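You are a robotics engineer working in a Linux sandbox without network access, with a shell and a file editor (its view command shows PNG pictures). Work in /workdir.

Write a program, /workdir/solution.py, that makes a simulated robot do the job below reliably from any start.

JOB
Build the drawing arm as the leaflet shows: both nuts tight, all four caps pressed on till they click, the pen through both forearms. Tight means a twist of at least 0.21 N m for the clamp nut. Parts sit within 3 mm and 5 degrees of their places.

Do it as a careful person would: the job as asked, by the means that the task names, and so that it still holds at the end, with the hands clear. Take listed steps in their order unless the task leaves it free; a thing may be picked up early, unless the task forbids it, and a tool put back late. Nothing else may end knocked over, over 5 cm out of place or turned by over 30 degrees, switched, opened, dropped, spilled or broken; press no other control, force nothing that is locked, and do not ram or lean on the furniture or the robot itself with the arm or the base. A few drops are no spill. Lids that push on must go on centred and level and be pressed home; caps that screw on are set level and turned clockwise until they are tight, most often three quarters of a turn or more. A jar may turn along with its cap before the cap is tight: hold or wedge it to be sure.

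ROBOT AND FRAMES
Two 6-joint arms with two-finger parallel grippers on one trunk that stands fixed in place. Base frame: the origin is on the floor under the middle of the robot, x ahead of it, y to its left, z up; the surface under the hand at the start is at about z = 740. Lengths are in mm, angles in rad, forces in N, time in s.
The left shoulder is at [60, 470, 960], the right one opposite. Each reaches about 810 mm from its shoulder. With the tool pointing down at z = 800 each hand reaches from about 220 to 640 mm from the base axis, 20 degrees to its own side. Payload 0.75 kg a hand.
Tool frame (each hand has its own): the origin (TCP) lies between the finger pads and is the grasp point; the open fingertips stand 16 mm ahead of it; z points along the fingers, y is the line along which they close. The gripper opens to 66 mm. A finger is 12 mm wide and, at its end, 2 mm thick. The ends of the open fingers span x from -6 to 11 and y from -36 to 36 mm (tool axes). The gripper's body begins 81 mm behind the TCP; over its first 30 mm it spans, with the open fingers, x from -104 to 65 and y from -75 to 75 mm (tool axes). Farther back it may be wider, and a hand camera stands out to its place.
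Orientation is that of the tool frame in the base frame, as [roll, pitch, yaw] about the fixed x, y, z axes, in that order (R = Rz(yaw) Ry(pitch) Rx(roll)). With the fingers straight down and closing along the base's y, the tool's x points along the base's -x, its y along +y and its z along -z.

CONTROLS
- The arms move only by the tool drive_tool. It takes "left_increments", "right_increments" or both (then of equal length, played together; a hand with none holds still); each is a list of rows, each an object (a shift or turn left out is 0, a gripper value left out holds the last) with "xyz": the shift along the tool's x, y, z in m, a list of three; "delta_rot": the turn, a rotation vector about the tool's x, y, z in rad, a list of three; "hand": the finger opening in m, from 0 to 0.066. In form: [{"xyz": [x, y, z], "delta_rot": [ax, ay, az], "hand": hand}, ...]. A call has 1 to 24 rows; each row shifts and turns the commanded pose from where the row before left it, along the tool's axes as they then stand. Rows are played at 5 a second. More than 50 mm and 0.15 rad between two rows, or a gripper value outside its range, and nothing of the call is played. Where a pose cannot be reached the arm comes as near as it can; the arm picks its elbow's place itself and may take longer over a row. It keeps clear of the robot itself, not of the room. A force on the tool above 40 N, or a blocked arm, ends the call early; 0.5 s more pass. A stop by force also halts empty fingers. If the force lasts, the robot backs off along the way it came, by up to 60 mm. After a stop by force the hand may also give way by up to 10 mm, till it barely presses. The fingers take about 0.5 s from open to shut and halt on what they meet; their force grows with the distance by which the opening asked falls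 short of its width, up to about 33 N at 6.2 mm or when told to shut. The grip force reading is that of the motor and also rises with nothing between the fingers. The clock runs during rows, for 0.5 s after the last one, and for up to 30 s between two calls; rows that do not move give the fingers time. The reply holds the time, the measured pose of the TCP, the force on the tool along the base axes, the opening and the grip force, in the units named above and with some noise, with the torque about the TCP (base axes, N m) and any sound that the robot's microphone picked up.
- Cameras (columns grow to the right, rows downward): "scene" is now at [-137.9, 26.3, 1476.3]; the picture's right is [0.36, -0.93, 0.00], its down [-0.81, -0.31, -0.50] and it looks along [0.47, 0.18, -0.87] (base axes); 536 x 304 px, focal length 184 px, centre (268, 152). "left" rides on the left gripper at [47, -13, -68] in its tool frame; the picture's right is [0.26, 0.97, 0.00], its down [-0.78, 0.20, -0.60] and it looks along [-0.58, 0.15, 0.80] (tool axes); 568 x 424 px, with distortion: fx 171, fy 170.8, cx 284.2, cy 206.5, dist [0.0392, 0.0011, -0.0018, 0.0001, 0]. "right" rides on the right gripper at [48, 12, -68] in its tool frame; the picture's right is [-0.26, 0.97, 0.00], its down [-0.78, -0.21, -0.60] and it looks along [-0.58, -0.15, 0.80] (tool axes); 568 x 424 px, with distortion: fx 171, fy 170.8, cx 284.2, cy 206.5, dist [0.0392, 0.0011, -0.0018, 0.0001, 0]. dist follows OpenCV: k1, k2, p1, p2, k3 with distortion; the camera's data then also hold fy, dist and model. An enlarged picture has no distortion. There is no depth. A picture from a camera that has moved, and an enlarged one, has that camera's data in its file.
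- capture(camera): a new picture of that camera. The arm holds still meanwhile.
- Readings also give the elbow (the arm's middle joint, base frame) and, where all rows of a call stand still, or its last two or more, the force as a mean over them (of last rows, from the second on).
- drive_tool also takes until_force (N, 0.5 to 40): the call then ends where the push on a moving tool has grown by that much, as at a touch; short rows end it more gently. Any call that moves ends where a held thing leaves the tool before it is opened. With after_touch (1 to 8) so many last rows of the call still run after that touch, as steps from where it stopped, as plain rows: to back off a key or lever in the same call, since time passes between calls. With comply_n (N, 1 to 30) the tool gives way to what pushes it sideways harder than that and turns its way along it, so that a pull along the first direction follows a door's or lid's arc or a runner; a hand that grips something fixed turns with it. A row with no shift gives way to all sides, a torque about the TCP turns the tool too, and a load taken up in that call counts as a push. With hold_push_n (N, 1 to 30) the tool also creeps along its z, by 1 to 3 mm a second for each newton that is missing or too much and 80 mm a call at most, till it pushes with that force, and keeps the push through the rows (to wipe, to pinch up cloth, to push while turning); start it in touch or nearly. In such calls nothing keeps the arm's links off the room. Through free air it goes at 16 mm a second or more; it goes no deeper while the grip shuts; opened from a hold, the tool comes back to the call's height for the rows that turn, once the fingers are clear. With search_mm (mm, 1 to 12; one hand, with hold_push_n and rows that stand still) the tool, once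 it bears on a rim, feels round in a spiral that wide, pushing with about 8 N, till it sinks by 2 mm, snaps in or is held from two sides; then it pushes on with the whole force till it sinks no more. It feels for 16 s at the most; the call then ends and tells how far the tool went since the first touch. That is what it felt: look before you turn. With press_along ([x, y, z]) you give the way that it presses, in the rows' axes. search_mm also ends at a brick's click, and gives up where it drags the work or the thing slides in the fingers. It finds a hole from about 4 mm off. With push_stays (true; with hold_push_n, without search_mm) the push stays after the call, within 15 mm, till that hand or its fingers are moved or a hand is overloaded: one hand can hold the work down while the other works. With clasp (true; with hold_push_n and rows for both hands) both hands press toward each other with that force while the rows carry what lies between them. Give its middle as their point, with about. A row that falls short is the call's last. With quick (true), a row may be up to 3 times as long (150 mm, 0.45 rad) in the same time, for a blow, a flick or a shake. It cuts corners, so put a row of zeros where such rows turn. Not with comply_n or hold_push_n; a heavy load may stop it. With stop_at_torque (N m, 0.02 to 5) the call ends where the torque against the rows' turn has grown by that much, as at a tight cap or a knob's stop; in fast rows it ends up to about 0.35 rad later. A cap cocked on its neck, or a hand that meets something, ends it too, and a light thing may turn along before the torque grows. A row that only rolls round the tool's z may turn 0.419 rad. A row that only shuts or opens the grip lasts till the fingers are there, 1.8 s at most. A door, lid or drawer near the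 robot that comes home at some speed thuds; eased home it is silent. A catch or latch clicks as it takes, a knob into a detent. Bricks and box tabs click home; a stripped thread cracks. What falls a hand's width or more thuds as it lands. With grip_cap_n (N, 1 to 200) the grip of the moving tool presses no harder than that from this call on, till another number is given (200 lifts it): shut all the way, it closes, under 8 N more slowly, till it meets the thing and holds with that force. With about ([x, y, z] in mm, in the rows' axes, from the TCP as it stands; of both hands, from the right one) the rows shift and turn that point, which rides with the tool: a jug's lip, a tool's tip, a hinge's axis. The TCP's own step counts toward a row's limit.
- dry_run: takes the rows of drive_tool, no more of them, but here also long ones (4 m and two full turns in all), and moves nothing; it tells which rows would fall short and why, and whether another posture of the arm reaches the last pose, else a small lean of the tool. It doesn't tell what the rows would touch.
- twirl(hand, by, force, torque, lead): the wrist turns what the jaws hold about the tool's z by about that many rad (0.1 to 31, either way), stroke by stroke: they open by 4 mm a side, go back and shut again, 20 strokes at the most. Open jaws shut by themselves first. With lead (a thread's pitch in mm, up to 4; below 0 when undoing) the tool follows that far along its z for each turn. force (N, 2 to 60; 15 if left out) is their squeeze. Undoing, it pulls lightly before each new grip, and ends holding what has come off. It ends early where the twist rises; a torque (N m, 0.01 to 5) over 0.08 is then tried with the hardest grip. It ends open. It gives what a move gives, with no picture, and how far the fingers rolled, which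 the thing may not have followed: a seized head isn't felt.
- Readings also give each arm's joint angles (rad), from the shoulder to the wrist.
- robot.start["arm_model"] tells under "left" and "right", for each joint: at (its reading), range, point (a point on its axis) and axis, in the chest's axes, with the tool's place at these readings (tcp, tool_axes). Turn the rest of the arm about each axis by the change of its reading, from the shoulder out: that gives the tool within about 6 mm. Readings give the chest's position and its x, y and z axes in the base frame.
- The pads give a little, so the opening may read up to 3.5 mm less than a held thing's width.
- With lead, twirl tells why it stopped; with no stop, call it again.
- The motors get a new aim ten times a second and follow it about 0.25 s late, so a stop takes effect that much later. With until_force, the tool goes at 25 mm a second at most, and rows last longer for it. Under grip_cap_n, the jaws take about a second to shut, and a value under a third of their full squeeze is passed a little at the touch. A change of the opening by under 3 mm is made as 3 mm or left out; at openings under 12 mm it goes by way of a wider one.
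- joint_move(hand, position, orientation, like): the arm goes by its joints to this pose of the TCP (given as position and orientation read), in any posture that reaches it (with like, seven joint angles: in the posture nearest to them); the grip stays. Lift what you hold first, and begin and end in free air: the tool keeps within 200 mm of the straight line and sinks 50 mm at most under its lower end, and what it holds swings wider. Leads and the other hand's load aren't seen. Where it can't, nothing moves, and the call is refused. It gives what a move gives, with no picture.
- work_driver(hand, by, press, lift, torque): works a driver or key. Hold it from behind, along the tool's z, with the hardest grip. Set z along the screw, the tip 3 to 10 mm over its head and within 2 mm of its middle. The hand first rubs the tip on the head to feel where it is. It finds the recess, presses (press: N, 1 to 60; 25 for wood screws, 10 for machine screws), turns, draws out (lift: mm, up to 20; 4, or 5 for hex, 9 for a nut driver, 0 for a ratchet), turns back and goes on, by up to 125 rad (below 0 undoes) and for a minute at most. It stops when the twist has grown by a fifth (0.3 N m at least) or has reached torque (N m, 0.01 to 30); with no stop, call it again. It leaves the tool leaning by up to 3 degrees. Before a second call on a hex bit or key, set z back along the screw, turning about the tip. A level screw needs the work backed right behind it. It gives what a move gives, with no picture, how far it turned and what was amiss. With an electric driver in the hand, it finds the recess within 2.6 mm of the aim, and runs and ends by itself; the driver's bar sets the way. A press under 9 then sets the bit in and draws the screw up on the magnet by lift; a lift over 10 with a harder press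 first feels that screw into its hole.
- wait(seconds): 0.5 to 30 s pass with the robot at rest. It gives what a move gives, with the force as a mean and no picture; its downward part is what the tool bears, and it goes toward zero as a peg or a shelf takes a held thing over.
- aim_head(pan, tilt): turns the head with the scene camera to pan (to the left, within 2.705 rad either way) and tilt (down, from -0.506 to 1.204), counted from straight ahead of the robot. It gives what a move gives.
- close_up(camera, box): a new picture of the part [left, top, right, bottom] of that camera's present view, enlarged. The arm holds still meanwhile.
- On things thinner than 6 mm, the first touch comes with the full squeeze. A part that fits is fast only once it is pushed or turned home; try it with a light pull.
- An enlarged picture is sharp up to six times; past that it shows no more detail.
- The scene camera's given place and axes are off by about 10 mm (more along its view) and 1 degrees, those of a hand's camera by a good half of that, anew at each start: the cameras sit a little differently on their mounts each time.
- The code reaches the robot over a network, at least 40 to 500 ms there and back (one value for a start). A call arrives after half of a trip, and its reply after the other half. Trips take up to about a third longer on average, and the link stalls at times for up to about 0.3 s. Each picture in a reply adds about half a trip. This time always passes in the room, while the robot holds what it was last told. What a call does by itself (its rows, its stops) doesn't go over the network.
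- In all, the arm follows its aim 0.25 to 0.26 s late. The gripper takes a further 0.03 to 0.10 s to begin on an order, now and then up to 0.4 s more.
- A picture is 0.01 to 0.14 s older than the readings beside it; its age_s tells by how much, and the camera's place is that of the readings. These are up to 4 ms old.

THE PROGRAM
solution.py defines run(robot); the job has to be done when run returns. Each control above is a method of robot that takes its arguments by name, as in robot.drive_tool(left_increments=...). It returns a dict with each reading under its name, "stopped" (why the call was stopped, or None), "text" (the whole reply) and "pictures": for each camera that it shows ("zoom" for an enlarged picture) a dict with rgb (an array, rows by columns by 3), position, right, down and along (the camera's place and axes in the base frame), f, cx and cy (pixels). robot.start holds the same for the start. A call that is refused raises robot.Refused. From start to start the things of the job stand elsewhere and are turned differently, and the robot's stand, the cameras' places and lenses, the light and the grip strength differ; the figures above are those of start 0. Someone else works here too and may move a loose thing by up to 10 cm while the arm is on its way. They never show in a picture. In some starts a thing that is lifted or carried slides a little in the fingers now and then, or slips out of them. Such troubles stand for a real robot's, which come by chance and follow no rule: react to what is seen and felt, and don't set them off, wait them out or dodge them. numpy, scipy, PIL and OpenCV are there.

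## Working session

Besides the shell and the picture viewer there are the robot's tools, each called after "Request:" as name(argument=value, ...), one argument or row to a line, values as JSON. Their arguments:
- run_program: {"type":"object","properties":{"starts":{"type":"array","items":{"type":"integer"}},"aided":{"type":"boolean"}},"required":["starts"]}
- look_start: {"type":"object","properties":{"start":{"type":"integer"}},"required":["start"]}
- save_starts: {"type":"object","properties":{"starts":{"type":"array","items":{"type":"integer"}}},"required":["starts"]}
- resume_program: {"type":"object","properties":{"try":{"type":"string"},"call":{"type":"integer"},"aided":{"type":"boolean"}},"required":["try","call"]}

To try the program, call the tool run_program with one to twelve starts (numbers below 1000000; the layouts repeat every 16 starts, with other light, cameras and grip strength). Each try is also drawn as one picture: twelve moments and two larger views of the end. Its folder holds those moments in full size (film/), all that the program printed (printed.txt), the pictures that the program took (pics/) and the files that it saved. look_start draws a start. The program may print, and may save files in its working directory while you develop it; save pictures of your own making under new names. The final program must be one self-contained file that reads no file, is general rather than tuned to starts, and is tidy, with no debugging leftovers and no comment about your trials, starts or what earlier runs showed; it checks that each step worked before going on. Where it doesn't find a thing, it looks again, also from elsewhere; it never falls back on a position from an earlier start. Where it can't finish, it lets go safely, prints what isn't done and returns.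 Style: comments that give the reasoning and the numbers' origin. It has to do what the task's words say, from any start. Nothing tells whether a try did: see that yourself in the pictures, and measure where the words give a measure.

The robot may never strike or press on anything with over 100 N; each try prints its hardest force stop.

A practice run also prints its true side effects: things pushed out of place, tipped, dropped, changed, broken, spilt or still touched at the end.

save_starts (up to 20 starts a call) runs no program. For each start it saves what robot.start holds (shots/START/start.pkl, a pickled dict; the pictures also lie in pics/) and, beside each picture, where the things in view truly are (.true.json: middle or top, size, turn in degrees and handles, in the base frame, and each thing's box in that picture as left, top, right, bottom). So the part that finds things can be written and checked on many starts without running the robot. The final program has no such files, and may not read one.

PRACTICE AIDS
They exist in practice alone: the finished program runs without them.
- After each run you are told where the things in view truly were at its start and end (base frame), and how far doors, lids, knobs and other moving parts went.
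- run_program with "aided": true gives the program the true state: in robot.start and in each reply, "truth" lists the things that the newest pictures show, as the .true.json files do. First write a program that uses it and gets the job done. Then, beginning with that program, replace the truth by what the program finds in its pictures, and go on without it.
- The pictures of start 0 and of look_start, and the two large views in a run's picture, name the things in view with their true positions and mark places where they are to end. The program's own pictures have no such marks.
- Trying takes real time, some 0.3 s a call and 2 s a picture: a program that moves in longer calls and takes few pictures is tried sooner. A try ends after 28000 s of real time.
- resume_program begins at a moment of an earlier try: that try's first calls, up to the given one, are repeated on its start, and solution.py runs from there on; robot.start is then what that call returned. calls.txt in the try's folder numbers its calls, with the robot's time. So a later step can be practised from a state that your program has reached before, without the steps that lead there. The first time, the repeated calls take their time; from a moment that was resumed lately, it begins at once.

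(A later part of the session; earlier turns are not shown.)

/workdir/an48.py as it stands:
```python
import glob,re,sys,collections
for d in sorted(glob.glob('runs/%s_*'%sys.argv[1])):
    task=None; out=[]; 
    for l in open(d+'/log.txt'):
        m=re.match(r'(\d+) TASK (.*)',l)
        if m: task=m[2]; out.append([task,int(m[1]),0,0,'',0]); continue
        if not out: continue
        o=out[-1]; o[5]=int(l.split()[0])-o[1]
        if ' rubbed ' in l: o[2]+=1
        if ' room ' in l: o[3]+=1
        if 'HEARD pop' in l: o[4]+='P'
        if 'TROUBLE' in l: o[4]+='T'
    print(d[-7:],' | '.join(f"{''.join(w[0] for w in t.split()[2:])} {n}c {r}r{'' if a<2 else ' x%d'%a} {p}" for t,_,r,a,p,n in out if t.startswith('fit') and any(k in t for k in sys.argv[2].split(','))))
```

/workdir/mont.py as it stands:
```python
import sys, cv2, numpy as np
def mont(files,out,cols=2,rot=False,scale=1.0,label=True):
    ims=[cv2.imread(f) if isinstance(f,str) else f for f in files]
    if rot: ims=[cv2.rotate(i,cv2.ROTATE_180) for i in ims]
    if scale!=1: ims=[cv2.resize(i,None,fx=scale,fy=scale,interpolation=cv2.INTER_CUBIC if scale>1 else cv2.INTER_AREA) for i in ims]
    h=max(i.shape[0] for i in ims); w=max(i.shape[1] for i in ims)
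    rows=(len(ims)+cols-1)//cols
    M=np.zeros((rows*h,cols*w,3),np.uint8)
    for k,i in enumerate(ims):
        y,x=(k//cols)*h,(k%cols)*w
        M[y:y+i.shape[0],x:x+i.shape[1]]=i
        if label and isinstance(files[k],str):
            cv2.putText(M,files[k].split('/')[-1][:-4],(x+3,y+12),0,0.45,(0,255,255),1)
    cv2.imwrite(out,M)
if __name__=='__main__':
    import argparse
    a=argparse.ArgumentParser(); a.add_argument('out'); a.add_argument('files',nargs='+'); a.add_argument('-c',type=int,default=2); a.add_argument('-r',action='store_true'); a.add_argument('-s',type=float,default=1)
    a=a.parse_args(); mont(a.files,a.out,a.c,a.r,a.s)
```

```bash
cd /workdir && cat src/d_arm.py
```

```text
# ----------------------------------------------------------------------------------------------
# The arms.
# ----------------------------------------------------------------------------------------------

DOWN = frame(axes=np.diag([-1.0, 1.0, -1.0]))  # fingers down, closing along y, camera on the robot's side
STRETCH = 585.0  # most from shoulder to wrist; fully stretched (606) friction reads as a 40 N load
TURNING = [0, 1, 3, 4, 5, 6]  # the third of the seven listed joints is a dummy


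class Trouble(Exception):
    """A step did not work out."""


class Chain:
    """An arm's six joints (waist, shoulder, elbow, roll, pitch, twist), from the robot's arm model."""

    def __init__(self, model, chest):
        self.home = np.array(model['at'])[TURNING]
        self.range = np.array(model['range'])[TURNING]
        self.points = at(chest, np.array(model['point'])[TURNING])
        self.axes = unit(np.array(model['axis'])[TURNING] @ chest[:3, :3].T)
        self.tool = chest @ frame(model['tcp'], Rotation.from_matrix(np.array(model['tool_axes']).T).as_matrix())
        self.shoulder, elbow, wrist = self.points[[1, 2, 4]]
        self.upper, self.lower = elbow - self.shoulder, wrist - elbow
        self.wrist_in_tool = at(inv(self.tool), wrist)
        self.clockwise = np.sign(self.axes[5] @ self.tool[:3, 2])  # the two arms count their last joint oppositely

    def forward(self, angles):
        """The tool's pose, and how its place and turn (base axes) change with each joint."""
        pose, points, axes = np.eye(4), [], []
        for point, axis, angle in zip(self.points, self.axes, angles - self.home):
            points.append(at(pose, point))
            axes.append(pose[:3, :3] @ axis)
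            spin = turn(axis * angle)[:3, :3]
            pose = pose @ frame(point - spin @ point, spin)
        pose = pose @ self.tool
        return pose, np.hstack([np.cross(axes, pose[:3, 3] - points), axes]).T

    def stretch(self, pose):
        return np.linalg.norm(self.to_wrist(pose), axis=-1)

    def to_wrist(self, pose):
        return pose[..., :3, :3] @ self.wrist_in_tool + pose[..., :3, 3] - self.shoulder

    def inverse(self, pose):
        """The joint angles for a pose. The model's axes meet only nearly; a second pass takes out what that leaves."""
        angles = self.rough_inverse(pose)
        return angles + wrap(angles - self.rough_inverse(self.forward(angles)[0]))

    def rough_inverse(self, pose):
        """Closed form, also for a stack of poses, with the elbow up.

        The wrist bends down, as at the start, unless that rolls the forearm right over.
        """
        axes, way, a, b = self.axes, self.to_wrist(pose), norm(self.upper), norm(self.lower)
        waist = angle_about(axes[0], self.upper + self.lower, way)
        bend = angle_about(axes[2], self.upper, self.lower)
        elbow = np.sign(bend) * np.arccos(np.clip(((way * way).sum(-1) - a * a - b * b) / (2 * a * b), -1, 1)) - bend
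        change = [waist, angle_about(axes[1], self.upper + rotated(axes[2], elbow, self.lower), rotated(axes[0], -waist, way)), elbow]
        # Each joint in turn is undone on the tool's z and x; the wrist's joints make up what is left.
        ends = np.array([pose[..., :3, 2], pose[..., :3, 0]])
        for k, axis in enumerate(axes[:5]):
            if k >= 3:
                change.append(angle_about(axis, self.tool[:3, 2], ends[0]))
            ends = rotated(axis, -change[k], ends)
        angles = wrap(self.home + np.stack(change + [angle_about(axes[5], self.tool[:3, 0], ends[1])], -1))
        return np.where(np.abs(angles[..., 3:4]) < 1.85, angles, wrap(angles * [1, 1, 1, 1, -1, 1] + [0, 0, 0, np.pi, 0, np.pi]))


class Link:
    """The robot, its newest reply, and what its microphone has heard."""

    def __init__(self, robot):
        self.robot, self.reply = robot, robot.start
        self.calls, self.sounds = 0, []

    def call(self, name, **arguments):
        self.calls += 1
        try:
            reply = getattr(self.robot, name)(**arguments)
        except self.robot.Refused as refusal:
            raise Trouble(f'{name} was refused: {refusal}')
        self.reply = {**self.reply, **reply}
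        if reply.get('heard'):
            self.sounds.append(str(reply['heard']))
        return reply

    def count(self, sound):
        return sum(heard.count(sound) for heard in self.sounds)


class Arm:
    """One arm, steered in true poses: it allows for its readings' errors and for its joints' friction."""

    # Joint stiffness (N mm / rad), from how far each joint lags its aim when the tool presses.
    STIFFNESS = np.array([80, 260, 240, 25, 100, 15]) * 1e3
    # A joint comes to rest SAG beyond its aim, less FRICTION in the sense that it was turning (rad).
    SAG = np.array([0, 16.5, 6, 0, 0, 0]) * 1e-3
    FRICTION = np.array([3, 19.5, 6, 2, 3, 3]) * 1e-3

    def __init__(self, link, side):
        self.link, self.side, self.sign = link, side, 1 if side == 'left' else -1
        start = link.robot.start
        self.chain = Chain(start['arm_model'][side], frame(start['chest position'], np.array(start['chest axes']).T))
        self.lens = start['pictures'][side]
        self.given_mount = inv(self.read()) @ camera_pose(self.lens)
        # What the calibration finds: where the arm's foot and camera sit, and each joint's zero.
        self.foot, self.mount, self.zero = np.eye(4), self.given_mount, np.zeros(6)
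        self.aim, self.synced = self.read(), 0  # the commanded pose, and the call at which it was last set outright
        self.bias, self.sense = np.zeros(6), np.zeros(6)  # each joint's learnt extra sag, and how it last turned
        self.idle_pushes = [2.3]  # what the push reads on the way down through free air
        self.gain = 1.0  # for the camera's colours
        self.load = None  # (part, its pose in the tool's frame) while the hand holds something
        self.gripped = None  # the opening on that part

    def read(self):
        reply = self.link.reply
        return frame(reply[self.side + '_position'], Rotation.from_euler('xyz', reply[self.side + '_orientation']).as_matrix())

    @property
    def angles(self):
        return self.chain.inverse(self.read())

    @property
    def wrist(self):
        return self.angles[5] * self.chain.clockwise

    @property
    def opening(self):
        return self.link.reply[self.side + '_opening']

    @property
    def pose(self):
        return self.pose_at(self.angles)

    @property
    def offset(self):
        """How far the shoulder truly is from where the robot believes it."""
        return at(self.foot, self.chain.shoulder) - self.chain.shoulder

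    @property
    def push(self):
        """The downward force that the shoulder's torque tells of; the other joints' friction does not show in it."""
        reply, lever = self.link.reply, self.chain.forward(self.angles)[1][:, 1]
        return float((lever[:3] @ reply[self.side + '_contact_force'] + lever[3:] @ reply[self.side + '_moment'] * 1000) / lever[2])

    @property
    def torque(self):
        """The twist against a clockwise roll, with the joint's own friction (about 0.05 N m)."""
        return float(-np.array(self.link.reply[self.side + '_moment']) @ self.read()[:3, 2])

    def pose_at(self, angles):
        return self.foot @ self.chain.forward(angles + self.zero)[0]

    def angles_for(self, pose):
        return self.chain.inverse(inv(self.foot) @ pose) - self.zero

    def strain(self, pose, bend=1):
        """How near a pose is to the arm's limits: 0 at ease, 1 at a limit, more beyond. bend: -1 with the wrist bent up."""
        pose = frame(-self.offset) @ pose
        angles = self.chain.rough_inverse(pose)
        room = np.minimum(angles - self.chain.range[:, 0], self.chain.range[:, 1] - angles).min(-1)
        # A straight wrist, or a forearm rolled far over, makes small moves of the tool large ones of the joints.
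        return np.max([(self.chain.stretch(pose) - STRETCH) / 60 + 1, 1.3 - room / 0.35,
                       1.5 - bend * angles[..., 4] / 0.6, np.abs(angles[..., 3]) / 0.6 - 1.5], 0).clip(0)

    def miss(self, pose, point):
        """The shift that would take a point of the tool to where it is in a pose, and the turn about the vertical."""
        return np.r_[at(pose, point) - at(self.pose, point), gap(self.pose, pose)[5]]

    def play(self, aims, opening=None, wait=0, **options):
        """Sends aims (as read) to the robot, one a row, with more rows between them where they lie far apart.

        The fingers start at once; the arm waits for them for so many rows.
        """
        rows, last = [{} for _ in range(wait)], self.aim
        for aim in aims:
            way = gap(last, aim)
            count = int(max(norm(way[:3]) / 48, norm(way[3:]) / 0.145)) + 1
            for pose in [moved(last, way * (k + 1) / count) for k in range(count)]:
                step = twist(inv(last) @ pose)
                rows.append({'xyz': (step[:3] / 1000).tolist(), 'delta_rot': step[3:].tolist()})
                last = pose
        if opening is not None:
            rows[0]['hand'] = float(np.clip(opening, 0, 66)) / 1000
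        self.send(rows, last, **options)

    def send(self, rows, last, **options):
        for first in range(0, len(rows), 24):
            reply = self.link.call('drive_tool', **{self.side + '_increments': rows[first:first + 24]}, **options)
            if reply['stopped'] or 'short by' in reply['text']:
                self.aim = self.read()  # either way the robot has changed its aim
                self.sync(self.angles)
                raise Trouble(f'the {self.side} arm was stopped: {reply["stopped"] or "it fell short"}')
        self.aim = last
        if self.gripped and abs(self.opening - self.gripped) > 2.4:
            raise Trouble(f'the {self.load[0].kind.name} has slipped')

    def aim_for(self, angles, sense):
        """The joints' aims that bring them to rest at these angles, each arriving in the given sense."""
        # The shoulder's friction grows with the weight's lever; its figures hold for a lever of 500 mm.
        scale = np.array([1, np.clip(abs(self.chain.forward(angles)[1][2, 1]) / 500, 0.6, 1.15), 1, 1, 1, 1])
        return angles - self.bias - scale * (self.SAG - sense * self.FRICTION)

    def follow(self, path, rest=1, learn=0.0, **options):
        """Runs through joint angles, aiming each joint past its goal by as much as its friction holds it back."""
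        aims, last, self.sense = [], self.angles, np.zeros(6)
        for angles in path:
            moves = np.abs(angles - last) > 4e-4
            self.sense, last = np.where(moves, np.sign(angles - last), self.sense), np.where(moves, angles, last)
            aims.append(self.chain.forward(self.aim_for(angles, self.sense))[0])
        self.play(aims + aims[-1:] * rest, **options)
        if learn:
            # Near full reach a hair's breadth at the tool is a large turn of the elbow; that teaches nothing.
            lever = self.chain.forward(path[-1])[1] * np.repeat([1, 400], 3)[:, None]
            miss = np.linalg.solve(lever.T @ lever + 40 ** 2 * np.eye(6), lever.T @ lever @ (self.angles - path[-1]))
            self.bias = np.clip(self.bias + learn * np.clip(miss, -0.012, 0.012), -0.03, 0.03)

    def nudge(self, changes, rest=0, **options):
        """Changes the joints' present aims, which keeps whatever allowance for friction they already hold."""
        aim = self.chain.inverse(self.aim)
        aims = [self.chain.forward(aim + change)[0] for change in changes]
        self.play(aims + aims[-1:] * rest, **options)

    def by_wrist(self, point, axes=np.eye(3)):
        """The matrix of joint turns that move a point of the tool along two axes, and turn it about the third.

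        Fine moves are the wrist's: turning the shoulder or the elbow back takes a centimetre of friction first.
        """
        pose, jacobian = self.chain.forward(self.angles)
        lever = axes.T @ (jacobian[:3, 3:] + np.cross(jacobian[3:, 3:].T, pose[:3, :3] @ point).T)
        spin = axes[:, 2] @ jacobian[3:, 3:]
        return np.vstack([np.zeros((3, 3)), np.linalg.pinv(np.vstack([lever[:2], 100 * spin]), 0.05) * [1, 1, 100]])

    def creep(self, changes):
        """A nudge that takes up the friction of the wrist's joints where they turn back."""
        before, self.sense = self.sense, np.where(np.abs(changes[-1]) > 1e-3, np.sign(changes[-1]), self.sense)
        self.nudge(changes + (self.sense - before) * self.FRICTION * [0, 0, 0, 1, 1, 1], rest=1)

    def sink(self, depth, point=PAD, aside=np.zeros(4), step=2.0):
        """Goes on straight down after a drop_in, while the wrist makes up for a miss."""
        pose = self.pose
        changes = np.array(self.line(pose, shift(z=-depth) @ pose, step)) - self.angles_for(pose)
        self.creep(changes + np.outer(np.linspace(0, 1, len(changes) + 1)[1:], self.by_wrist(point) @ aside[[0, 1, 3]]))

    def point_at(self, pose):
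        """Swings the hand about the wrist until its pads are in line with those of a pose."""
        for _ in range(4):
            miss = self.miss(pose, PAD)[:3] @ pose[:3, :3]
            say('pointing', miss)
            if norm(miss[:2]) < 0.9:
                break
            self.creep(np.outer([0.5, 1], self.by_wrist(PAD, pose[:3, :3]) @ [*0.8 * miss[:2], 0]))

    def descend(self, pose, point=PAD):
        """Sinks to a pose in up to three goes, each of which puts right what the last has missed."""
        for share in (0.7, 1, 1):
            miss = self.miss(pose, point)
            if miss[2] < -1.2 or norm(miss[:2]) > 1.2:
                self.sink(max(-miss[2], 0) * share, point, 0.7 * miss, step=4)
        if self.miss(pose, point)[2] < -4:
            raise Trouble(f'something is under the {self.side} hand')

    def rub(self, point, centre, size, yaw):
        """Rubs a point of the tool about, keeping up its push: quickly to and fro in the direction in which the
        wrist is stiff, and slowly across that, where only a part that already slides will follow."""
        outward = unit((self.pose[:3, 3] - self.chain.shoulder)[:2])
        across = np.array([-outward[1], outward[0]])
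        phases = np.arange(1, 23) / 22 * 2 * np.pi
        ways = [[*(centre + size * (math.sin(4 * phase) * outward + math.sin(phase) * across)), yaw * math.sin(5 * phase)] for phase in phases]
        self.nudge(ways @ self.by_wrist(point).T, rest=2)

    def winding(self, force, point):
        """How far the joints' aims must lead for a point of the tool to push down with a force."""
        pose, jacobian = self.chain.forward(self.angles)
        return jacobian.T @ np.r_[-force * Z, cross(pose[:3, :3] @ point, -force * Z)] / self.STIFFNESS

    def line(self, a, b, step):
        way = gap(a, b)
        count = int(max(norm(way[:3]), norm(way[3:]) * 250) / step) + 1
        return [self.angles_for(moved(a, way * (k + 1) / count)) for k in range(count)]

    def glide(self, pose, step=12.0, **options):
        """A straight move, at so many mm a row."""
        self.follow(self.line(self.pose, pose, step), **options)

    def drop_in(self, pose, learn):
        """Comes down onto a pose so that every joint arrives turning the way that a further descent turns it."""
        angles = self.angles_for(pose)
        back = self.angles_for(shift(z=6) @ pose) - angles
        back = np.where(back < -2e-3, -1, 1) * np.maximum(np.abs(back), [0.004, 0.008, 0.008, 0.006, 0.006, 0.006])
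        self.follow([angles + share * back for share in (1.3, 1.3, 1, 0.6, 0.25, 0)], learn=learn)

    def settle(self, pose, tolerance, point=PAD):
        """Drops in until a point of the tool is that near its goal sideways; the arm's scatter is about 0.5 mm."""
        for count, learn in enumerate((0.8, 0.7, 0.5, 0.5, 0.5)):
            self.drop_in(pose, learn)
            miss = self.miss(pose, point)
            if max(norm(miss[:2]), abs(miss[2]) / 2.2, 60 * norm(gap(self.pose, pose)[3:])) < tolerance * (1 + 0.25 * count):
                break
            if count >= 2 and miss[2] < -6:
                raise Trouble(f'something is under the {self.side} hand')
        self.idle_pushes.append(self.push)
        say('settled', count + 1, miss[:3], 'push', self.push, 'bias', self.bias * 1000 / [1, 1, 1, 57.3, 57.3, 57.3])

    def grip(self, opening, rows=3, **options):
        """Moves the fingers alone."""
        self.gripped = None
        self.play([self.aim] * rows, opening, **options)

    def roll(self, angle, step=0.41):
        """Turns the last joint alone, clockwise as seen from behind the hand."""
        count = int(abs(angle) / step) + 1
        self.send([{'delta_rot': [0, 0, angle / count]}] * count + [{}], self.aim @ turn(Z * angle))

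    def wind(self, angle, step, torque):
        """Rolls until the twist has grown by a torque (N m). Returns why it stopped, if it did, and how far it got."""
        before, count = self.wrist, int(angle / step) + 1
        rows = [{'delta_rot': [0, 0, angle / count]}] * count
        stopped = self.link.call('drive_tool', **{self.side + '_increments': rows}, stop_at_torque=torque)['stopped']
        say('wound', self.wrist - before, self.torque, self.opening, str(stopped)[:40])
        if stopped:
            self.sync(self.angles)
        else:
            self.aim = self.aim @ turn(Z * angle)
        return stopped, self.wrist - before

    def arc(self, first, last):
        """A way by the joints, at a brisk pace."""
        count = int((np.abs(last - first) / [0.07, 0.07, 0.09, 0.14, 0.14, 0.14]).max()) + 1
        return [first + (last - first) * (k + 1) / count for k in range(count)]

    def swing_to(self, angles, **options):
        self.follow(self.arc(self.angles, angles), **options)

    def raised(self, pose, height):
        """A pose taken up to a height, and drawn in toward the shoulder as far as that needs."""
        pose = shift(z=max(height - pose[2, 3], 0)) @ pose
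        inward = unit((self.chain.shoulder - at(pose, self.chain.wrist_in_tool)) * [1, 1, 0])
        while self.chain.stretch(frame(-self.offset) @ pose) > STRETCH + 3:
            pose = frame(2 * inward) @ pose
        return pose

    def sync(self, angles):
        """Sets the joints' aims by an absolute order. Steps alone let the robot's aim drift from the one kept here."""
        aim = self.chain.forward(angles)[0]
        self.link.call('joint_move', hand=self.side, position=aim[:3, 3].tolist(),
                       orientation=Rotation.from_matrix(aim[:3, :3]).as_euler('xyz').tolist(),
                       like=np.insert(angles, 2, 0).tolist())
        self.aim, self.synced = aim, self.link.calls

    def look(self, points, margin=0.0):
        """An enlarged picture from the hand's camera that takes in these points, with its true pose."""
        box = zoom_box(self.lens, at(inv(self.pose @ self.mount), points), margin)
        view = View(self.link.call('close_up', camera=self.side, box=box)['pictures']['zoom'], self.gain)
        view.angles = self.chain.inverse(view.pose @ inv(self.given_mount))
        tool = self.pose_at(view.angles)
        view.pose, view.tool = tool @ self.mount, tool
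        # Round a part the opening reads about 1.2 mm short.
        view.blockers = [(fingers_shape(round(self.opening + (1.2 if self.load else 0))), tool, 0.0)]
        return view


def zoom_box(lens, points, margin):
    """The part of a camera's picture that holds these points (camera frame) with a margin (mm) round them."""
    size = np.array(lens['rgb'].shape[1::-1])
    depth = np.maximum(points[:, 2:], 20)
    ray = points[:, :2] / depth
    pixel = ray * (1 + lens.get('dist', [0])[0] * (ray ** 2).sum(1, keepdims=True)) * lens['f'] + [lens['cx'], lens['cy']]
    low = (pixel - margin * lens['f'] / depth).min(0).clip(0, size)
    high = (pixel + margin * lens['f'] / depth).max(0).clip(0, size)
    half = size * np.clip(((high - low) / size).max(), 1 / 6, 1) / 2  # past six times a picture gains nothing
    middle = np.clip((low + high) / 2, half, size - half)
    return [int(v) for v in np.r_[middle - half, middle + half]]
```

```bash
cd /workdir && cat src/c_kit.py; cat t/dbg.py t/main1.py t/pinch.py
```

```text
# ----------------------------------------------------------------------------------------------
# The kit. Sizes were measured on close-ups of the parts. A part's frame has z up as it is built
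# in, with the origin on its underside, on the axis of the hole that it is put on by.
# The base's frame has its origin under the plate's middle and x toward the studs.
# ----------------------------------------------------------------------------------------------

TABLE, MAT = 740.0, 750.0          # the table's top, and that of the mat which the kit lies on
STUD = np.array([67.0, 57.2])      # the left stud; the right side mirrors the left one
POCKET = np.array([52.7, 30.1])    # the left pocket's middle
SLATE_X = -76.2                    # the middle between the slate's guides
SHAFT_X = -10.0                    # a servo's shaft, from the servo's middle
UPPER, FORE = 65.0, 105.0          # from joint to joint on an upper arm and on a forearm


def base_shape():
    shape = Shape().box((-117.5, 117.5), (-100, 100), (2, 10), 0.8).box((90, 114), (-40, 40), (10, 22), 1.5)
    for side in (1, -1):
        x, y = STUD * [1, side]
        shape.cylinder(x, y, 7, 10, 45.2).cylinder(x, y, 4, 45.2, 68.1).rim(x, y, 69, 3)
        pocket = shift(*POCKET * [1, side])
        shape.box((-23.4, 23.4), (-13.35, 13.35), (10, 22), 0.3, pocket, solid=False)
        for k in (1, -1):
            shape.line(*at(pocket, [(-20.4, k * 10.4, 22), (20.4, k * 10.4, 22)]), Z, -k * Y)
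            shape.line(*at(pocket, [(k * 20.4, -10.4, 22), (k * 20.4, 10.4, 22)]), Z, -k * X)
            shape.join(Shape().box((-23.4, 23.4), (k * 10.4, k * 13.35), (10, 22), 0, pocket), edges=False)
            shape.join(Shape().box((k * 20.4, k * 23.4), (-13.35, 13.35), (10, 22), 0, pocket), edges=False)
            shape.box((SLATE_X + k * 28.8, SLATE_X + k * 33.8), (side * 30.2, side * 50), (10, 14), 0.3)
        shape.box((SLATE_X - 20, SLATE_X + 20), (side * 55.9, side * 60.9), (10, 14), 0.3)
    return shape


def servo_shape():
    def square(half, z):
        return at(flat(SHAFT_X, 0, z, np.pi / 4), [(half, half, 0), (-half, half, 0), (-half, -half, 0), (half, -half, 0)])

    shape = Shape(1).box((-20, 20), (-10, 10), (0, 36), 1)
    shape.join(Shape().cylinder(SHAFT_X, 0, 7.5, 36, 38), edges=False)  # black on black
    shape.taper(square(3.7, 38), square(3.7, 51.1)).taper(square(3.7, 51.1), square(2.85, 52))
    shape.cylinder(SHAFT_X, 0, 2.85, 52, 59).rim(SHAFT_X, 0, 60, 1.85)
    for z, k in itertools.product((14.3, 25.3), (1, -1)):  # the purple band
        shape.line((-19, k * 10, z), (19, k * 10, z), k * Y, k * Y).line((k * 20, -9, z), (k * 20, 9, z), k * X, k * X)
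    return shape


def upper_arm_shape():
    shape = Shape(1).box((-9, 9), (-9, 9), (0, 14), 0.3).box((9, UPPER), (-9, 9), (0, 8), 0.6)
    shape.cylinder(UPPER, 0, 9, 0, 8, 0.5).cylinder(UPPER, 0, 4, 8, 34.8).rim(UPPER, 0, 36, 2.8)
    for k in range(4):
        a, b, inward = at(turn(Z * k * np.pi / 2), [(3.9, -3.9, 14), (3.9, 3.9, 14), -X])
        shape.line(a, b, Z, inward)
    return shape


def forearm_shape(foot):
    shape = Shape(1).box((5, FORE - 8), (-7, 7), (0, 10), 0.8)
    shape.cylinder(0, 0, 9, 0, 10, 0.4).cylinder(FORE, 0, 11, 0, 10, 0.4)
    shape.rim(0, 0, 10, 4.2, hole=True, rounding=0.3).rim(FORE, 0, 10, 6, hole=True, rounding=0.3)
    return shape.cylinder(82.4, 0, 2.4, -40, 0, 0.8) if foot else shape


def cap_shape(radius):
    shape = Shape(1).cylinder(0, 0, radius, 0, 10.8).rim(0, 0, 7.6, radius).rim(0, 0, 0, 3.5, -1, hole=True)
    shape.pieces[0] = np.vstack([shape.pieces[0], [0, 0, 13]])  # the dome's top
    return shape


def bush_shape(radius, hole, low, high, rounding):
    shape = Shape(1).cylinder(0, 0, radius, low, high, rounding)
    return shape.rim(0, 0, high, hole, hole=True, rounding=rounding).rim(0, 0, low, hole, -1, True, rounding)


def nut_shape():
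    return bush_shape(13.95, 4.38, 4, 14, 0).cylinder(0, 0, 9, 0, 4).rim(0, 0, 0, 4.38, -1, hole=True)


def bar_shape():
    shape = Shape(1).box((-70, 70), (-9, 9), (0, 8), 0.4)
    return shape.rim(STUD[1], 0, 8, 4.6, hole=True).rim(-STUD[1], 0, 8, 4.6, hole=True)


def pen_shape():
    shape = Shape(1).cylinder(0, 0, 5.5, 12, 105, 1.0)
    shape.pieces.append(np.zeros((1, 3)))  # the tip
    return shape


BASE = base_shape()
MAT_SHAPE = Shape(6).box((-187, 172), (-430, 430), (-10, 0))  # in the frame of the base as it first stands
# The leaflet (A3) stands behind the mat and leans back; these steps in the same frame take it in with room to spare.
LEAFLET = functools.reduce(lambda shape, z: shape.box((192 + 0.4 * z, 400), (-230, 230), (z, z + 25)), range(0, 300, 25), Shape(99))

# Paints: hue (degrees), saturation and value, each from and to, with the mat's colour scaled to MAT_COLOUR.
MAT_COLOUR = np.array([105.0, 125.0, 140.0])
TEAL, PURPLE, GREEN = (160, 198, 0.43, 1, 0.2, 9), (250, 295, 0.3, 1, 0.15, 9), (105, 155, 0.3, 1, 0.15, 9)
YELLOW, ORANGE, RED = (40, 62, 0.55, 1, 0.35, 9), (14, 33, 0.55, 1, 0.35, 9), (340, 372, 0.4, 1, 0.2, 9)
BLUE, BLACK, BRASS = (208, 235, 0.5, 1, 0.25, 9), (0, 360, 0, 0.3, 0, 0.43), (30, 62, 0.5, 1, 0.12, 9)
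WHITE, GREY, PRINTED_TEAL = (0, 360, 0, 0.16, 0.6, 9), (0, 360, 0, 0.14, 0.3, 9), (150, 200, 0.2, 1, 0.1, 9)

UPRIGHT, OVER = np.eye(4), turn(X * np.pi)
SIDES = [turn(X * np.pi / 2), turn(-X * np.pi / 2)]
ENDS = [turn(Y * np.pi / 2), turn(-Y * np.pi / 2)]


class Kind:
    """What is known about one kind of part.

    rests: the ways it can lie. fold: how many turns about its z look alike (24 for round parts).
    grips: (middle of the pads, line of closing, width, cost). stand: (height it is kept at, the stand's shape).
    marks: (paint, points that show it) to find the part by, where that is not simply its one paint at its middle.
    """

    def __init__(self, name, count, shape, paints, rests, fold, grips, stand=None, marks=()):
        self.name, self.count, self.shape, self.paints = name, count, shape, paints
        self.rests, self.fold, self.grips, self.stand, self.marks = rests, fold, grips, stand, marks
        self.middle = (shape.corners.min(0) + shape.corners.max(0)) / 2
        self.radius = float(np.linalg.norm(shape.corners - self.middle, axis=1).max())
        self.alike = [turn(Z * 2 * np.pi * k / fold) for k in range(fold)]

    def lying(self, rest, x, y, level, yaw):
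        """Its pose when it lies on a level with its middle at x, y."""
        pose = turn(Z * yaw) @ rest
        return frame([*([x, y] - at(pose, self.middle)[:2]), level - at(pose, self.shape.corners)[:, 2].min()]) @ pose


def along(places, height, width, lever=60):
    """Grips across a long part. The farther from its hole, the more a push on it turns the part in the fingers."""
    return [((x, 0, height), Y, width, abs(x) / 60 + max(abs(x) - lever, 0) / 8) for x in places]


FOREARM_GRIPS = along([22, 38, 54], 6, 14, 18) + [((0, 0, 7), turn(Z * a)[:3, 1], 18, abs(a)) for a in (0, -0.2, 0.2, -0.4, 0.4)]


def sleepers(places, length):
    shape = Shape(3)
    for x in places:
        shape.box((x - 5, x + 5), (-length / 2, length / 2), (-8, -0.5))
    return 8.0, shape


SERVO = Kind('servo', 2, servo_shape(), [PURPLE, BLACK, BRASS], [UPRIGHT] + SIDES + ENDS, 1,
             along([0, 8], 20, 20) + [((0, 0, 20), X, 40, 0.2), ((0, 0, 27), X, 40, 0.4), ((0, 0, 27), Y, 20, 0.4), ((8, 0, 27), Y, 20, 0.5)],
             marks=[(BRASS, [(SHAFT_X, 0, z) for z in (43, 47, 51, 55)]),
                    (PURPLE, [(k * x, k * y, 20) for x, y in ((20, 0), (10, 10), (-10, 10)) for k in (1, -1)])])
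SLATE = Kind('slate', 1, Shape().box((-55, 55), (-28, 28), (0, 6), 0.6), [WHITE], [UPRIGHT], 2,
             along([0, -12, 12], 5.5, 56), sleepers((-35, 35), 68))
BAR = Kind('clamp bar', 1, bar_shape(), [GREY], [UPRIGHT], 2, along([0, -15, 15, -44, 44], 5.5, 18, 30), sleepers((-30, 30), 32))
NUT = Kind('nut', 2, nut_shape(), [PURPLE], [UPRIGHT, OVER, SIDES[0]], 24, [((0, 0, 8.5), Y, 28, 0)])
UPPER_ARM = Kind('upper arm', 2, upper_arm_shape(), [YELLOW], [UPRIGHT, turn(Y * 0.33) @ OVER] + SIDES, 1,
                 along([0], 7, 18) + along([18, 32, 46], 5.5, 18, 13) + [((0, 0, 10.5), Y, 18, 0.15), ((UPPER, 0, 25), X, 8, 4.5)])
SHAFT_CAP = Kind('shaft cap', 2, cap_shape(9), [GREEN], [UPRIGHT, OVER, SIDES[0]], 24, [((0, 0, 6.5), Y, 18, 0)])
RING = Kind('ring', 2, bush_shape(9, 4.2, 0, 10, 0.4), [WHITE], [UPRIGHT, SIDES[0]], 24, [((0, 0, 5.5), Y, 18, 0)])
FOOTED = Kind('footed forearm', 1, forearm_shape(True), [BLUE], [UPRIGHT, OVER] + SIDES, 1,
              FOREARM_GRIPS + [((82.4, 0, -22), X, 4.8, 4.5)],
              (40.0, Shape(3).cylinder(0, 0, 8, -40, -0.5).cylinder(0, 0, 3.5, -0.5, 10)))
PLAIN = Kind('plain forearm', 1, forearm_shape(False), [ORANGE], [UPRIGHT], 1,
             FOREARM_GRIPS, sleepers((23, 83), 32))
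ELBOW_CAP = Kind('elbow cap', 2, cap_shape(7.5), [RED], [UPRIGHT, OVER, SIDES[0]], 24, [((0, 0, 6.5), Y, 15, 0)])
PEN = Kind('pen', 1, pen_shape(), [GREEN], [UPRIGHT, SIDES[0]], 24, [((0, 0, 88), Y, 11, 0), ((0, 0, 76), Y, 11, 0.3)],
           (0.0, Shape(3).box((-17, 17), (-17, 17), (0, 36))), [(GREEN, [(0, 0, z) for z in (45, 70, 95)])])
STAND_DEPTH = {FOOTED: 10.5, PEN: 36.0}  # these two stay upright only on their stands, which they go into this deep
KINDS = [SERVO, SLATE, BAR, NUT, UPPER_ARM, SHAFT_CAP, RING, FOOTED, PLAIN, ELBOW_CAP, PEN]


@functools.lru_cache(None)
def fingers_shape(opening):
    """Both fingers in the tool's frame: a wedge at the tip, and a thicker root behind it."""
    shape = Shape(2)
    for side in (1, -1):
        def section(z, x0, x1, thickness):
            inner, outer = side * (opening / 2 + 0.2), side * (opening / 2 + 0.2 + thickness)
            return [(x0, inner, z), (x1, inner, z), (x1, outer, z), (x0, outer, z)]
        shape.taper(section(16, -1.6, 8.2, 2.5), section(-35, -11.3, 21.2, 13.7))
        shape.taper(section(-35, -11.3, 27, 15), section(-55, -16, 31, 20))
        shape.taper(section(-55, -16, 31, 20), section(-81, -20, 22, 20))
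    return shape


# The gripper's body within the bounds that the robot's description gives: the fingers' rail, the
# bracket on the -x side, and the hand's camera on its stalk.
PALM_BOXES = [((-34, 34), (-79, 79), (-115, -80)), ((-104, -25), (-26, 26), (-150, -83)),
              ((25, 64), (-26, 26), (-95, -58)), ((-45, 45), (-45, 45), (-230, -88))]
PALM = functools.reduce(lambda shape, box: shape.box(*box), PALM_BOXES, Shape(5))
PALM_POINTS = np.array([point for box in PALM_BOXES
                        for point in itertools.product(*(np.linspace(a, b, int((b - a) / 14) + 2) for a, b in box))
                        if any(value in ends for value, ends in zip(point, box))])
PAD = np.array([3.4, 0, 12])  # the point of the pads that a part is gripped at
import pickle, time, sys, os, traceback
np.set_printoptions(suppress=True,linewidth=200,precision=2)
def tw(p): return twist(p)*[1,1,1,57.3,57.3,57.3]
_call=Link.call
T0=time.time(); LIMIT=[1500,68]; OWN=[0]; CALLS=[0]; NOTES=[0]; LOGF=open('log.txt','w'); VERBOSE=[True]
def _counted(self,name,**a):
    CALLS[0]+=1; OWN[0]+=1
    if OWN[0]>LIMIT[0] or time.time()-T0>60*LIMIT[1]: raise SystemError('guard: out of calls or time')
    r=_call(self,name,**a)
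    if r.get('heard'): say('HEARD',r['heard'])
    return r
Link.call=_counted
def heard(r): return str(r.get('heard') or '')
def fmt(a):
    if isinstance(a,np.ndarray) and a.shape==(6,): a=a*[1,1,1,57.3,57.3,57.3]
    if isinstance(a,(np.ndarray,list)): return '['+' '.join(f'{x:.1f}' for x in np.ravel(a))+']'
    return f'{a:.2f}' if isinstance(a,float) else str(a)
def say(*a,loud=False):
    line=f'{CALLS[0]} '+' '.join(fmt(x) for x in a); LOGF.write(line+'\n'); LOGF.flush()
    if loud: print(line)
def note(tag,view,items,*a):
    NOTES[0]+=1; im=view.rgb[...,::-1].copy()
    for it in items:
        _,px,n,o=edge_samples(view,it[0],it[1],it[2] if len(it)>2 else ())
        for p,oo in zip(px,o): cv2.circle(im,(int(round(p[0])),int(round(p[1]))),0 if len(px)>500 else 1,(255,0,255) if oo else (0,0,255),-1)
    name=f'n{CALLS[0]:04d}_{tag}'; cv2.imwrite(name+'.jpg',cv2.rotate(im,cv2.ROTATE_180)); say(tag,*a)
class Fake:
    def __init__(s,start): s.start=start
def checkpoint(b,name):
    w=b.world
    S=dict(start={k:v for k,v in b.start0.items()},reply={k:v for k,v in b.link.reply.items() if k!='pictures'},calls=CALLS[0],
      arms=[{**{k:getattr(a,k) for k in('foot','mount','zero','bias','idle_pushes','aim','gain')},'load':a.load and (w.parts.index(a.load[0]),a.load[1])} for a in b.arms],
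      bench={k:getattr(b,k) for k in('lens','eye','gain')},busy=b.busy and b.busy.side,base=w.base,mat=w.mat,
      parts=[(p.kind.name,p.pose,p.seated) for p in w.parts],stands=[(k.name,p) for k,p in w.stands.items()],
      done=b.done,sounds=b.link.sounds,steps=[(s.part and w.parts.index(s.part),0) for s in b.steps])
    pickle.dump(S,open(f'ck_{CALLS[0]}.pkl','wb')); say('CHECKPOINT',name,'t',round(b.link.reply['clock']),'cpu',round(time.process_time()))
def restore(robot,path):
    S=pickle.load(open(path,'rb')); b=Builder(Fake(S['start'])); b.link.robot=robot; b.start0=S['start']
    b.link.reply={**S['start'],**S['reply'],**(robot.start if robot else {})}; CALLS[0]=S['calls']; K={k.name:k for k in KINDS}
    w=b.world=World(S['base']); w.mat=S['mat']; v=View(S['bench']['lens'],S['bench']['gain']); v.pose=S['bench']['eye']; w.leaflet=find_leaflet(v,w.mat)
    for n,p,s in S['parts']: w.parts.append(Part(K[n],p)); w.parts[-1].seated=s
    w.stands={K[n]:p for n,p in S['stands']}
    for a,d in zip(b.arms,S['arms']):
        for k,v in d.items(): setattr(a,k,v)
        if a.load: a.load=(w.parts[a.load[0]],a.load[1])
        if S['busy']==a.side: b.busy=a
    for k,v in S['bench'].items(): setattr(b,k,v)
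    for s,(i,d) in zip(b.steps,S['steps']): s.part=(None if i is None else w.parts[i])
    b.done=set(S.get('done',())); b.link.sounds=list(S.get('sounds',()))
    return b
def resumed(robot):
    import glob
    if robot.start['clock']>0:
        for f in sorted(glob.glob('/workdir/runs/*/ck_*.pkl'),key=os.path.getmtime)[::-1]:
            r=pickle.load(open(f,'rb'))['reply']
            if abs(r['clock']-robot.start['clock'])<3 and norm(np.array(r['left_position'])-robot.start['left_position'])<3 and norm(np.array(r['right_position'])-robot.start['right_position'])<3:
                print('restored',f,r['clock'],robot.start['clock']); return restore(robot,f)
        raise Exception('no checkpoint')
REC=[]
_play=Arm.play
def _recorded(self,aims,opening=None,wait=0,**o):
    _play(self,aims,opening,wait,**o); r=self.link.reply
    REC.append((CALLS[0],self.side,self.chain.inverse(self.aim),self.angles,r[self.side+'_contact_force'],r[self.side+'_moment'],r.get(self.side+'_mean force'),bool(self.load)))
Arm.play=_recorded
import atexit; atexit.register(lambda: pickle.dump(REC,open('rec.pkl','wb')))
def run(robot):
    b=resumed(robot)
    try:
        if not b:
            b=Builder(robot); b.start0=dict(robot.start); b.set_up(); checkpoint(b,'set up')
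        b.build()
        if b.undone(): b.recover()
        b.park()
    except Exception: traceback.print_exc(limit=-3,file=sys.stdout)
    print('next:',[t[0] for t in b.undone()][:1],'calls',CALLS[0],'cpu',round(time.process_time()),'min',round((time.time()-T0)/60),collections.Counter(b.link.sounds).most_common())
    pickle.dump(REC,open('rec.pkl','wb'))
_leaflet=leaflet
def leaflet():
    S={s.name:s for s in _leaflet()}; side=SIDE[0]
    upper=S[side+' upper arm']
    rings=[Step('lower ring',RING,upper,flat(UPPER,0,8),28),Step('upper ring',RING,upper,flat(UPPER,0,18),18)]
    return [S[side+' servo'],upper,S[side+' shaft cap']]+[S[side+' elbow cap']]
SIDE=['left']
def run(robot):
    SIDE[0]='left' if int(robot.start['right_position'][0]*10)%2 else 'right'
    _init=Builder.__init__
    b=None
    try:
        b=Builder(robot); b.start0=dict(robot.start); b.set_up(); checkpoint(b,'set up')
        b.done.add(b.tasks[0][0]); b.build()
        if b.undone(): b.recover()
        b.park()
    except Exception: traceback.print_exc(limit=-3,file=sys.stdout)
    print(SIDE,'next:',[t[0] for t in b.undone()][:1],'calls',CALLS[0],'cpu',round(time.process_time()),'min',round((time.time()-T0)/60),collections.Counter(b.link.sounds).most_common())
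    pickle.dump(REC,open('rec.pkl','wb'))
LIMIT[:]=[300,15]
```

```bash
cd /workdir && timeout 60 python3 an48.py 026 ring,forearm,elbow,pen | cut -c1-200 | head -90
```

```text
start16 rr 32c 1r  | ff 42c 0r TTTTTTTTTT
start17 rr 34c 0r  | ff 62c 9r x3 P | lr 31c 0r  | pf 46c 1r T | pf 2c 0r  | lec 60c 4r x2 PT | lec 61c 1r x2 PT
start18 
start19 rr 32c 0r  | ff 33c 0r  | lr 27c 0r  | pf 28c 1r  | lec 135c 2r x5 PPT
start20 rr 33c 0r  | ff 28c 0r  | lr 12c 0r 
start21 rr 34c 0r  | ff 31c 0r  | lr 28c 0r  | pf 26c 0r  | lec 107c 0r x4 PTT
start23 rr 27c 0r  | ff 32c 1r P | lr 33c 2r  | pf 29c 0r  | lec 37c 0r P | rec 95c 1r x4 PT
start24 rr 29c 0r  | ff 28c 0r  | lr 28c 0r  | pf 25c 0r  | lec 148c 1r x6 PPT
start25 rr 32c 0r  | ff 30c 0r  | lr 28c 0r  | pf 28c 0r  | lec 18c 0r T | lec 51c 1r x2 PT
start26 rr 31c 0r  | ff 33c 0r  | lr 30c 0r  | pf 30c 1r  | lec 102c 5r x3 PT | lec 93c 1r x4 PT
start29 
start44 rr 38c 0r  | ff 29c 0r  | lr 31c 0r  | pf 29c 2r  | lec 35c 0r P | rec 30c 0r P | p 38c 0r 
```

```bash
cd /workdir && for s in runs/029_*; do echo == $s; awk '/TASK fit the (left|right) elbow cap/{p=1} p' $s/log.txt | grep -E "load|carrier|settled|sunk|rubbed|after|HEARD|TROUBLE|elbow" | cut -c1-150 | head -48; done
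```

```text
== runs/029_start33
220 TASK fit the left elbow cap
226 inspect elbow cap 0.99 [-0.8 3.0 0.0 0.0 -0.1 1.4]
228 settled 1 [-0.1 -0.6 1.2] push -2.03 bias [1.3 3.3 -1.7 -0.0 -1.6 1.9]
237 load elbow cap 0.98 [0.6 0.2 -2.0 0.0 0.0 0.2] 0.98
237 carrier 0.70 [0.4 -0.6 -0.2 -1.5 0.3 -1.0] 0.34
240 settled 2 [-0.3 0.2 1.4] push 3.11 bias [-1.0 14.3 -10.5 3.4 6.8 0.1]
241 sunk [0.5 -0.4 7.8] lag 0.00 push -0.27
242 sunk [0.9 0.1 2.5] lag 0.00 push 0.27
243 sunk [-0.4 1.1 -0.1] lag 1.33 push 1.45
246 carrier 0.92 [0.9 -1.1 -0.4 0.1 0.0 0.5] 0.34
246 after 0.43 [0.8 -3.3 2.3] [1.7 -2.1]
246 TROUBLE fit the left elbow cap: the left elbow cap is not in its place
255 TASK fit the left elbow cap
259 inspect elbow cap 0.85 [7.7 5.4 0.8 -0.6 -0.4 -179.7]
265 inspect elbow cap 0.83 [-0.1 -1.3 3.5 -2.7 7.3 0.9]
270 inspect elbow cap 0.94 [0.3 1.4 -3.8 2.4 -6.8 -0.4]
== runs/029_start34
165 TASK fit the right elbow cap
170 inspect elbow cap 0.93 [-0.4 2.2 0.5 0.1 0.1 3.2]
173 settled 2 [-1.2 0.1 0.0] push -0.37 bias [1.2 5.5 -4.6 -0.8 2.3 3.1]
181 load elbow cap 0.91 [-0.8 0.1 -0.5 0.0 -12.9 0.0] 0.84
181 carrier 0.95 [0.5 0.5 -0.0 0.5 0.1 -0.5] 1.13
184 settled 2 [-1.0 0.5 0.9] push -0.07 bias [-1.5 12.6 2.4 5.8 -3.1 -2.7]
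185 sunk [1.0 -0.5 8.3] lag 0.00 push -0.37
186 sunk [0.9 1.3 4.2] lag 1.67 push 0.79
187 sunk [1.0 1.2 1.9] lag 3.38 push 1.69
188 rubbed [-0.0 -0.0 0.4] 3.82
191 carrier 0.84 [0.3 -0.3 0.4 0.0 -0.3 1.4] 1.29
191 after 0.50 [-2.1 -1.1 -0.2] [2.5 6.8]
191 CHECKPOINT fit the right elbow cap t 409 cpu 63
191 TASK press the right elbow cap home
197 settled 1 [0.2 1.5 3.1] push 1.93 bias [-1.5 2.3 1.5 -0.9 4.0 0.1]
198 elbow 0.58 0.29 [-1.1 -0.7 -1.5 -0.1 0.1 0.0]
201 TROUBLE press the right elbow cap home: the right elbow cap is not where it was
213 TASK fit the right elbow cap
216 inspect elbow cap 0.98 [-1.5 1.8 0.7 -0.0 -0.0 4.2]
218 settled 1 [-0.1 -0.5 1.2] push -0.28 bias [1.2 2.8 -0.7 -0.1 -2.4 4.2]
226 load elbow cap 0.97 [0.5 0.1 -0.4 0.0 -0.1 -0.2] 0.97
226 carrier 0.81 [-1.0 -0.2 0.6 0.1 -0.4 0.4] 1.68
230 settled 3 [-1.4 0.5 -1.3] push 0.41 bias [-2.7 9.4 4.5 -0.7 -0.3 -1.4]
231 sunk [0.4 1.0 10.9] lag 1.05 push 1.30
232 sunk [0.5 -0.5 6.4] lag 0.00 push 0.93
233 sunk [1.1 -0.4 2.6] lag 0.00 push 2.11
234 sunk [0.7 -0.8 -1.2] lag 0.00 push 0.04
237 carrier 0.78 [-0.0 -0.4 -0.6 -0.7 0.3 -0.8] 0.98
237 after 0.94 [1.1 1.0 0.1] [2.2 1.5]
237 CHECKPOINT fit the right elbow cap t 508 cpu 109
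237 TASK press the right elbow cap home
243 settled 2 [-0.8 -0.4 -0.9] push 3.55 bias [-1.6 7.5 -3.2 -3.9 5.9 4.8]
244 elbow 0.61 0.50 [-1.0 -0.7 -1.5 -0.1 -0.0 -0.2]
247 TROUBLE press the right elbow cap home: the right elbow cap is not where it was
259 TASK fit the right elbow cap
261 inspect elbow cap 0.91 [-0.1 0.1 0.1 -0.0 -0.0 -1.0]
261 CHECKPOINT fit the right elbow cap t 568 cpu 145
261 TASK press the right elbow cap home
266 settled 2 [-0.8 0.2 -0.4] push 2.65 bias [-2.5 7.0 -1.8 -5.7 4.7 1.5]
267 elbow 0.64 0.89 [-1.8 -1.1 -0.1 -0.3 0.3 -0.3]
269 HEARD snap
274 CHECKPOINT press the right elbow cap home t 606 cpu 146
== runs/029_start37
197 TASK fit the left elbow cap
203 inspect elbow cap 0.93 [0.6 -0.4 0.5 -0.1 -0.1 2.6]
205 settled 1 [0.7 0.6 -0.2] push -1.06 bias [-1.3 11.0 -0.5 -0.2 1.3 -1.0]
213 load elbow cap 0.95 [0.2 0.2 0.0 0.0 0.0 0.1] 0.95
213 carrier 0.88 [0.3 -0.7 -1.1 1.0 0.6 0.7] 1.41
215 settled 1 [0.4 0.1 -0.6] push 3.57 bias [-0.2 8.0 4.0 -2.6 -3.2 0.2]
216 sunk [-0.1 0.1 9.9] lag 0.00 push -0.39
217 sunk [-0.1 0.3 5.0] lag 0.00 push 0.28
218 sunk [0.2 0.2 0.7] lag 0.00 push 0.18
221 carrier 0.86 [-2.7 2.5 0.1 -0.0 -0.0 0.1] 1.38
221 after 0.94 [2.6 -2.4 1.9] [1.7 -0.3]
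221 CHECKPOINT fit the left elbow cap t 527 cpu 63
221 TASK press the left elbow cap home
225 settled 1 [0.9 0.9 -1.3] push 1.86 bias [-2.3 7.6 1.0 -0.4 5.2 -2.0]
226 elbow 0.58 0.82 [2.3 -3.1 -0.5 -0.1 -0.1 -0.3]
229 HEARD snap
234 CHECKPOINT press the left elbow cap home t 562 cpu 64
== runs/029_start44
145 TASK fit the left elbow cap
151 inspect elbow cap 0.90 [-0.0 1.4 0.5 0.1 0.1 9.5]
155 settled 3 [1.2 0.5 0.1] push 0.91 bias [0.3 4.4 -5.1 -0.1 -2.5 -2.0]
162 load elbow cap 0.96 [-0.4 0.2 0.0 0.0 -0.1 0.2] 0.96
162 carrier 0.87 [-0.3 0.3 -0.0 0.6 0.3 -0.1] 0.99
165 settled 2 [-0.0 0.2 1.0] push 2.71 bias [-0.4 11.3 -1.8 2.8 2.9 0.5]
166 sunk [-0.2 -0.6 7.2] lag 0.00 push -1.51
167 sunk [0.5 -0.2 4.3] lag 1.75 push -0.77
168 sunk [0.2 0.1 1.4] lag 2.89 push 0.84
169 sunk [-0.0 1.0 -3.3] lag 0.00 push -0.17
172 carrier 0.71 [0.2 -0.3 0.1 -0.3 0.2 -0.0] 1.03
172 after 0.94 [-0.3 -1.1 0.2] [1.8 -3.2]
172 CHECKPOINT fit the left elbow cap t 384 cpu 63
172 TASK press the left elbow cap home
176 settled 1 [-1.7 0.4 -0.6] push 2.29 bias [1.6 7.8 0.7 0.7 7.7 1.0]
177 elbow 0.52 0.91 [-0.1 0.6 0.2 0.2 0.0 -0.1]
180 HEARD snap
185 CHECKPOINT press the left elbow cap home t 420 cpu 64
```

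```bash
cd /workdir && ls runs/029_start33/n02[34]* runs/029_start34/n01[89]* && python3 mont.py /tmp/m.png runs/029_start33/n0237_load.jpg runs/029_start33/n0237_carrier.jpg runs/029_start33/n0246_after.jpg runs/029_start34/n0181_load.jpg runs/029_start34/n0181_carrier.jpg runs/029_start34/n0191_after.jpg -c 3 -s 1
```

```text
runs/029_start33/n0237_base.jpg
runs/029_start33/n0237_carrier.jpg
runs/029_start33/n0237_load.jpg
runs/029_start33/n0246_after.jpg
runs/029_start33/n0246_base.jpg
runs/029_start33/n0246_carrier.jpg
runs/029_start34/n0181_base.jpg
runs/029_start34/n0181_carrier.jpg
runs/029_start34/n0181_load.jpg
runs/029_start34/n0191_after.jpg
runs/029_start34/n0191_base.jpg
runs/029_start34/n0191_carrier.jpg
runs/029_start34/n0198_elbow.jpg
```

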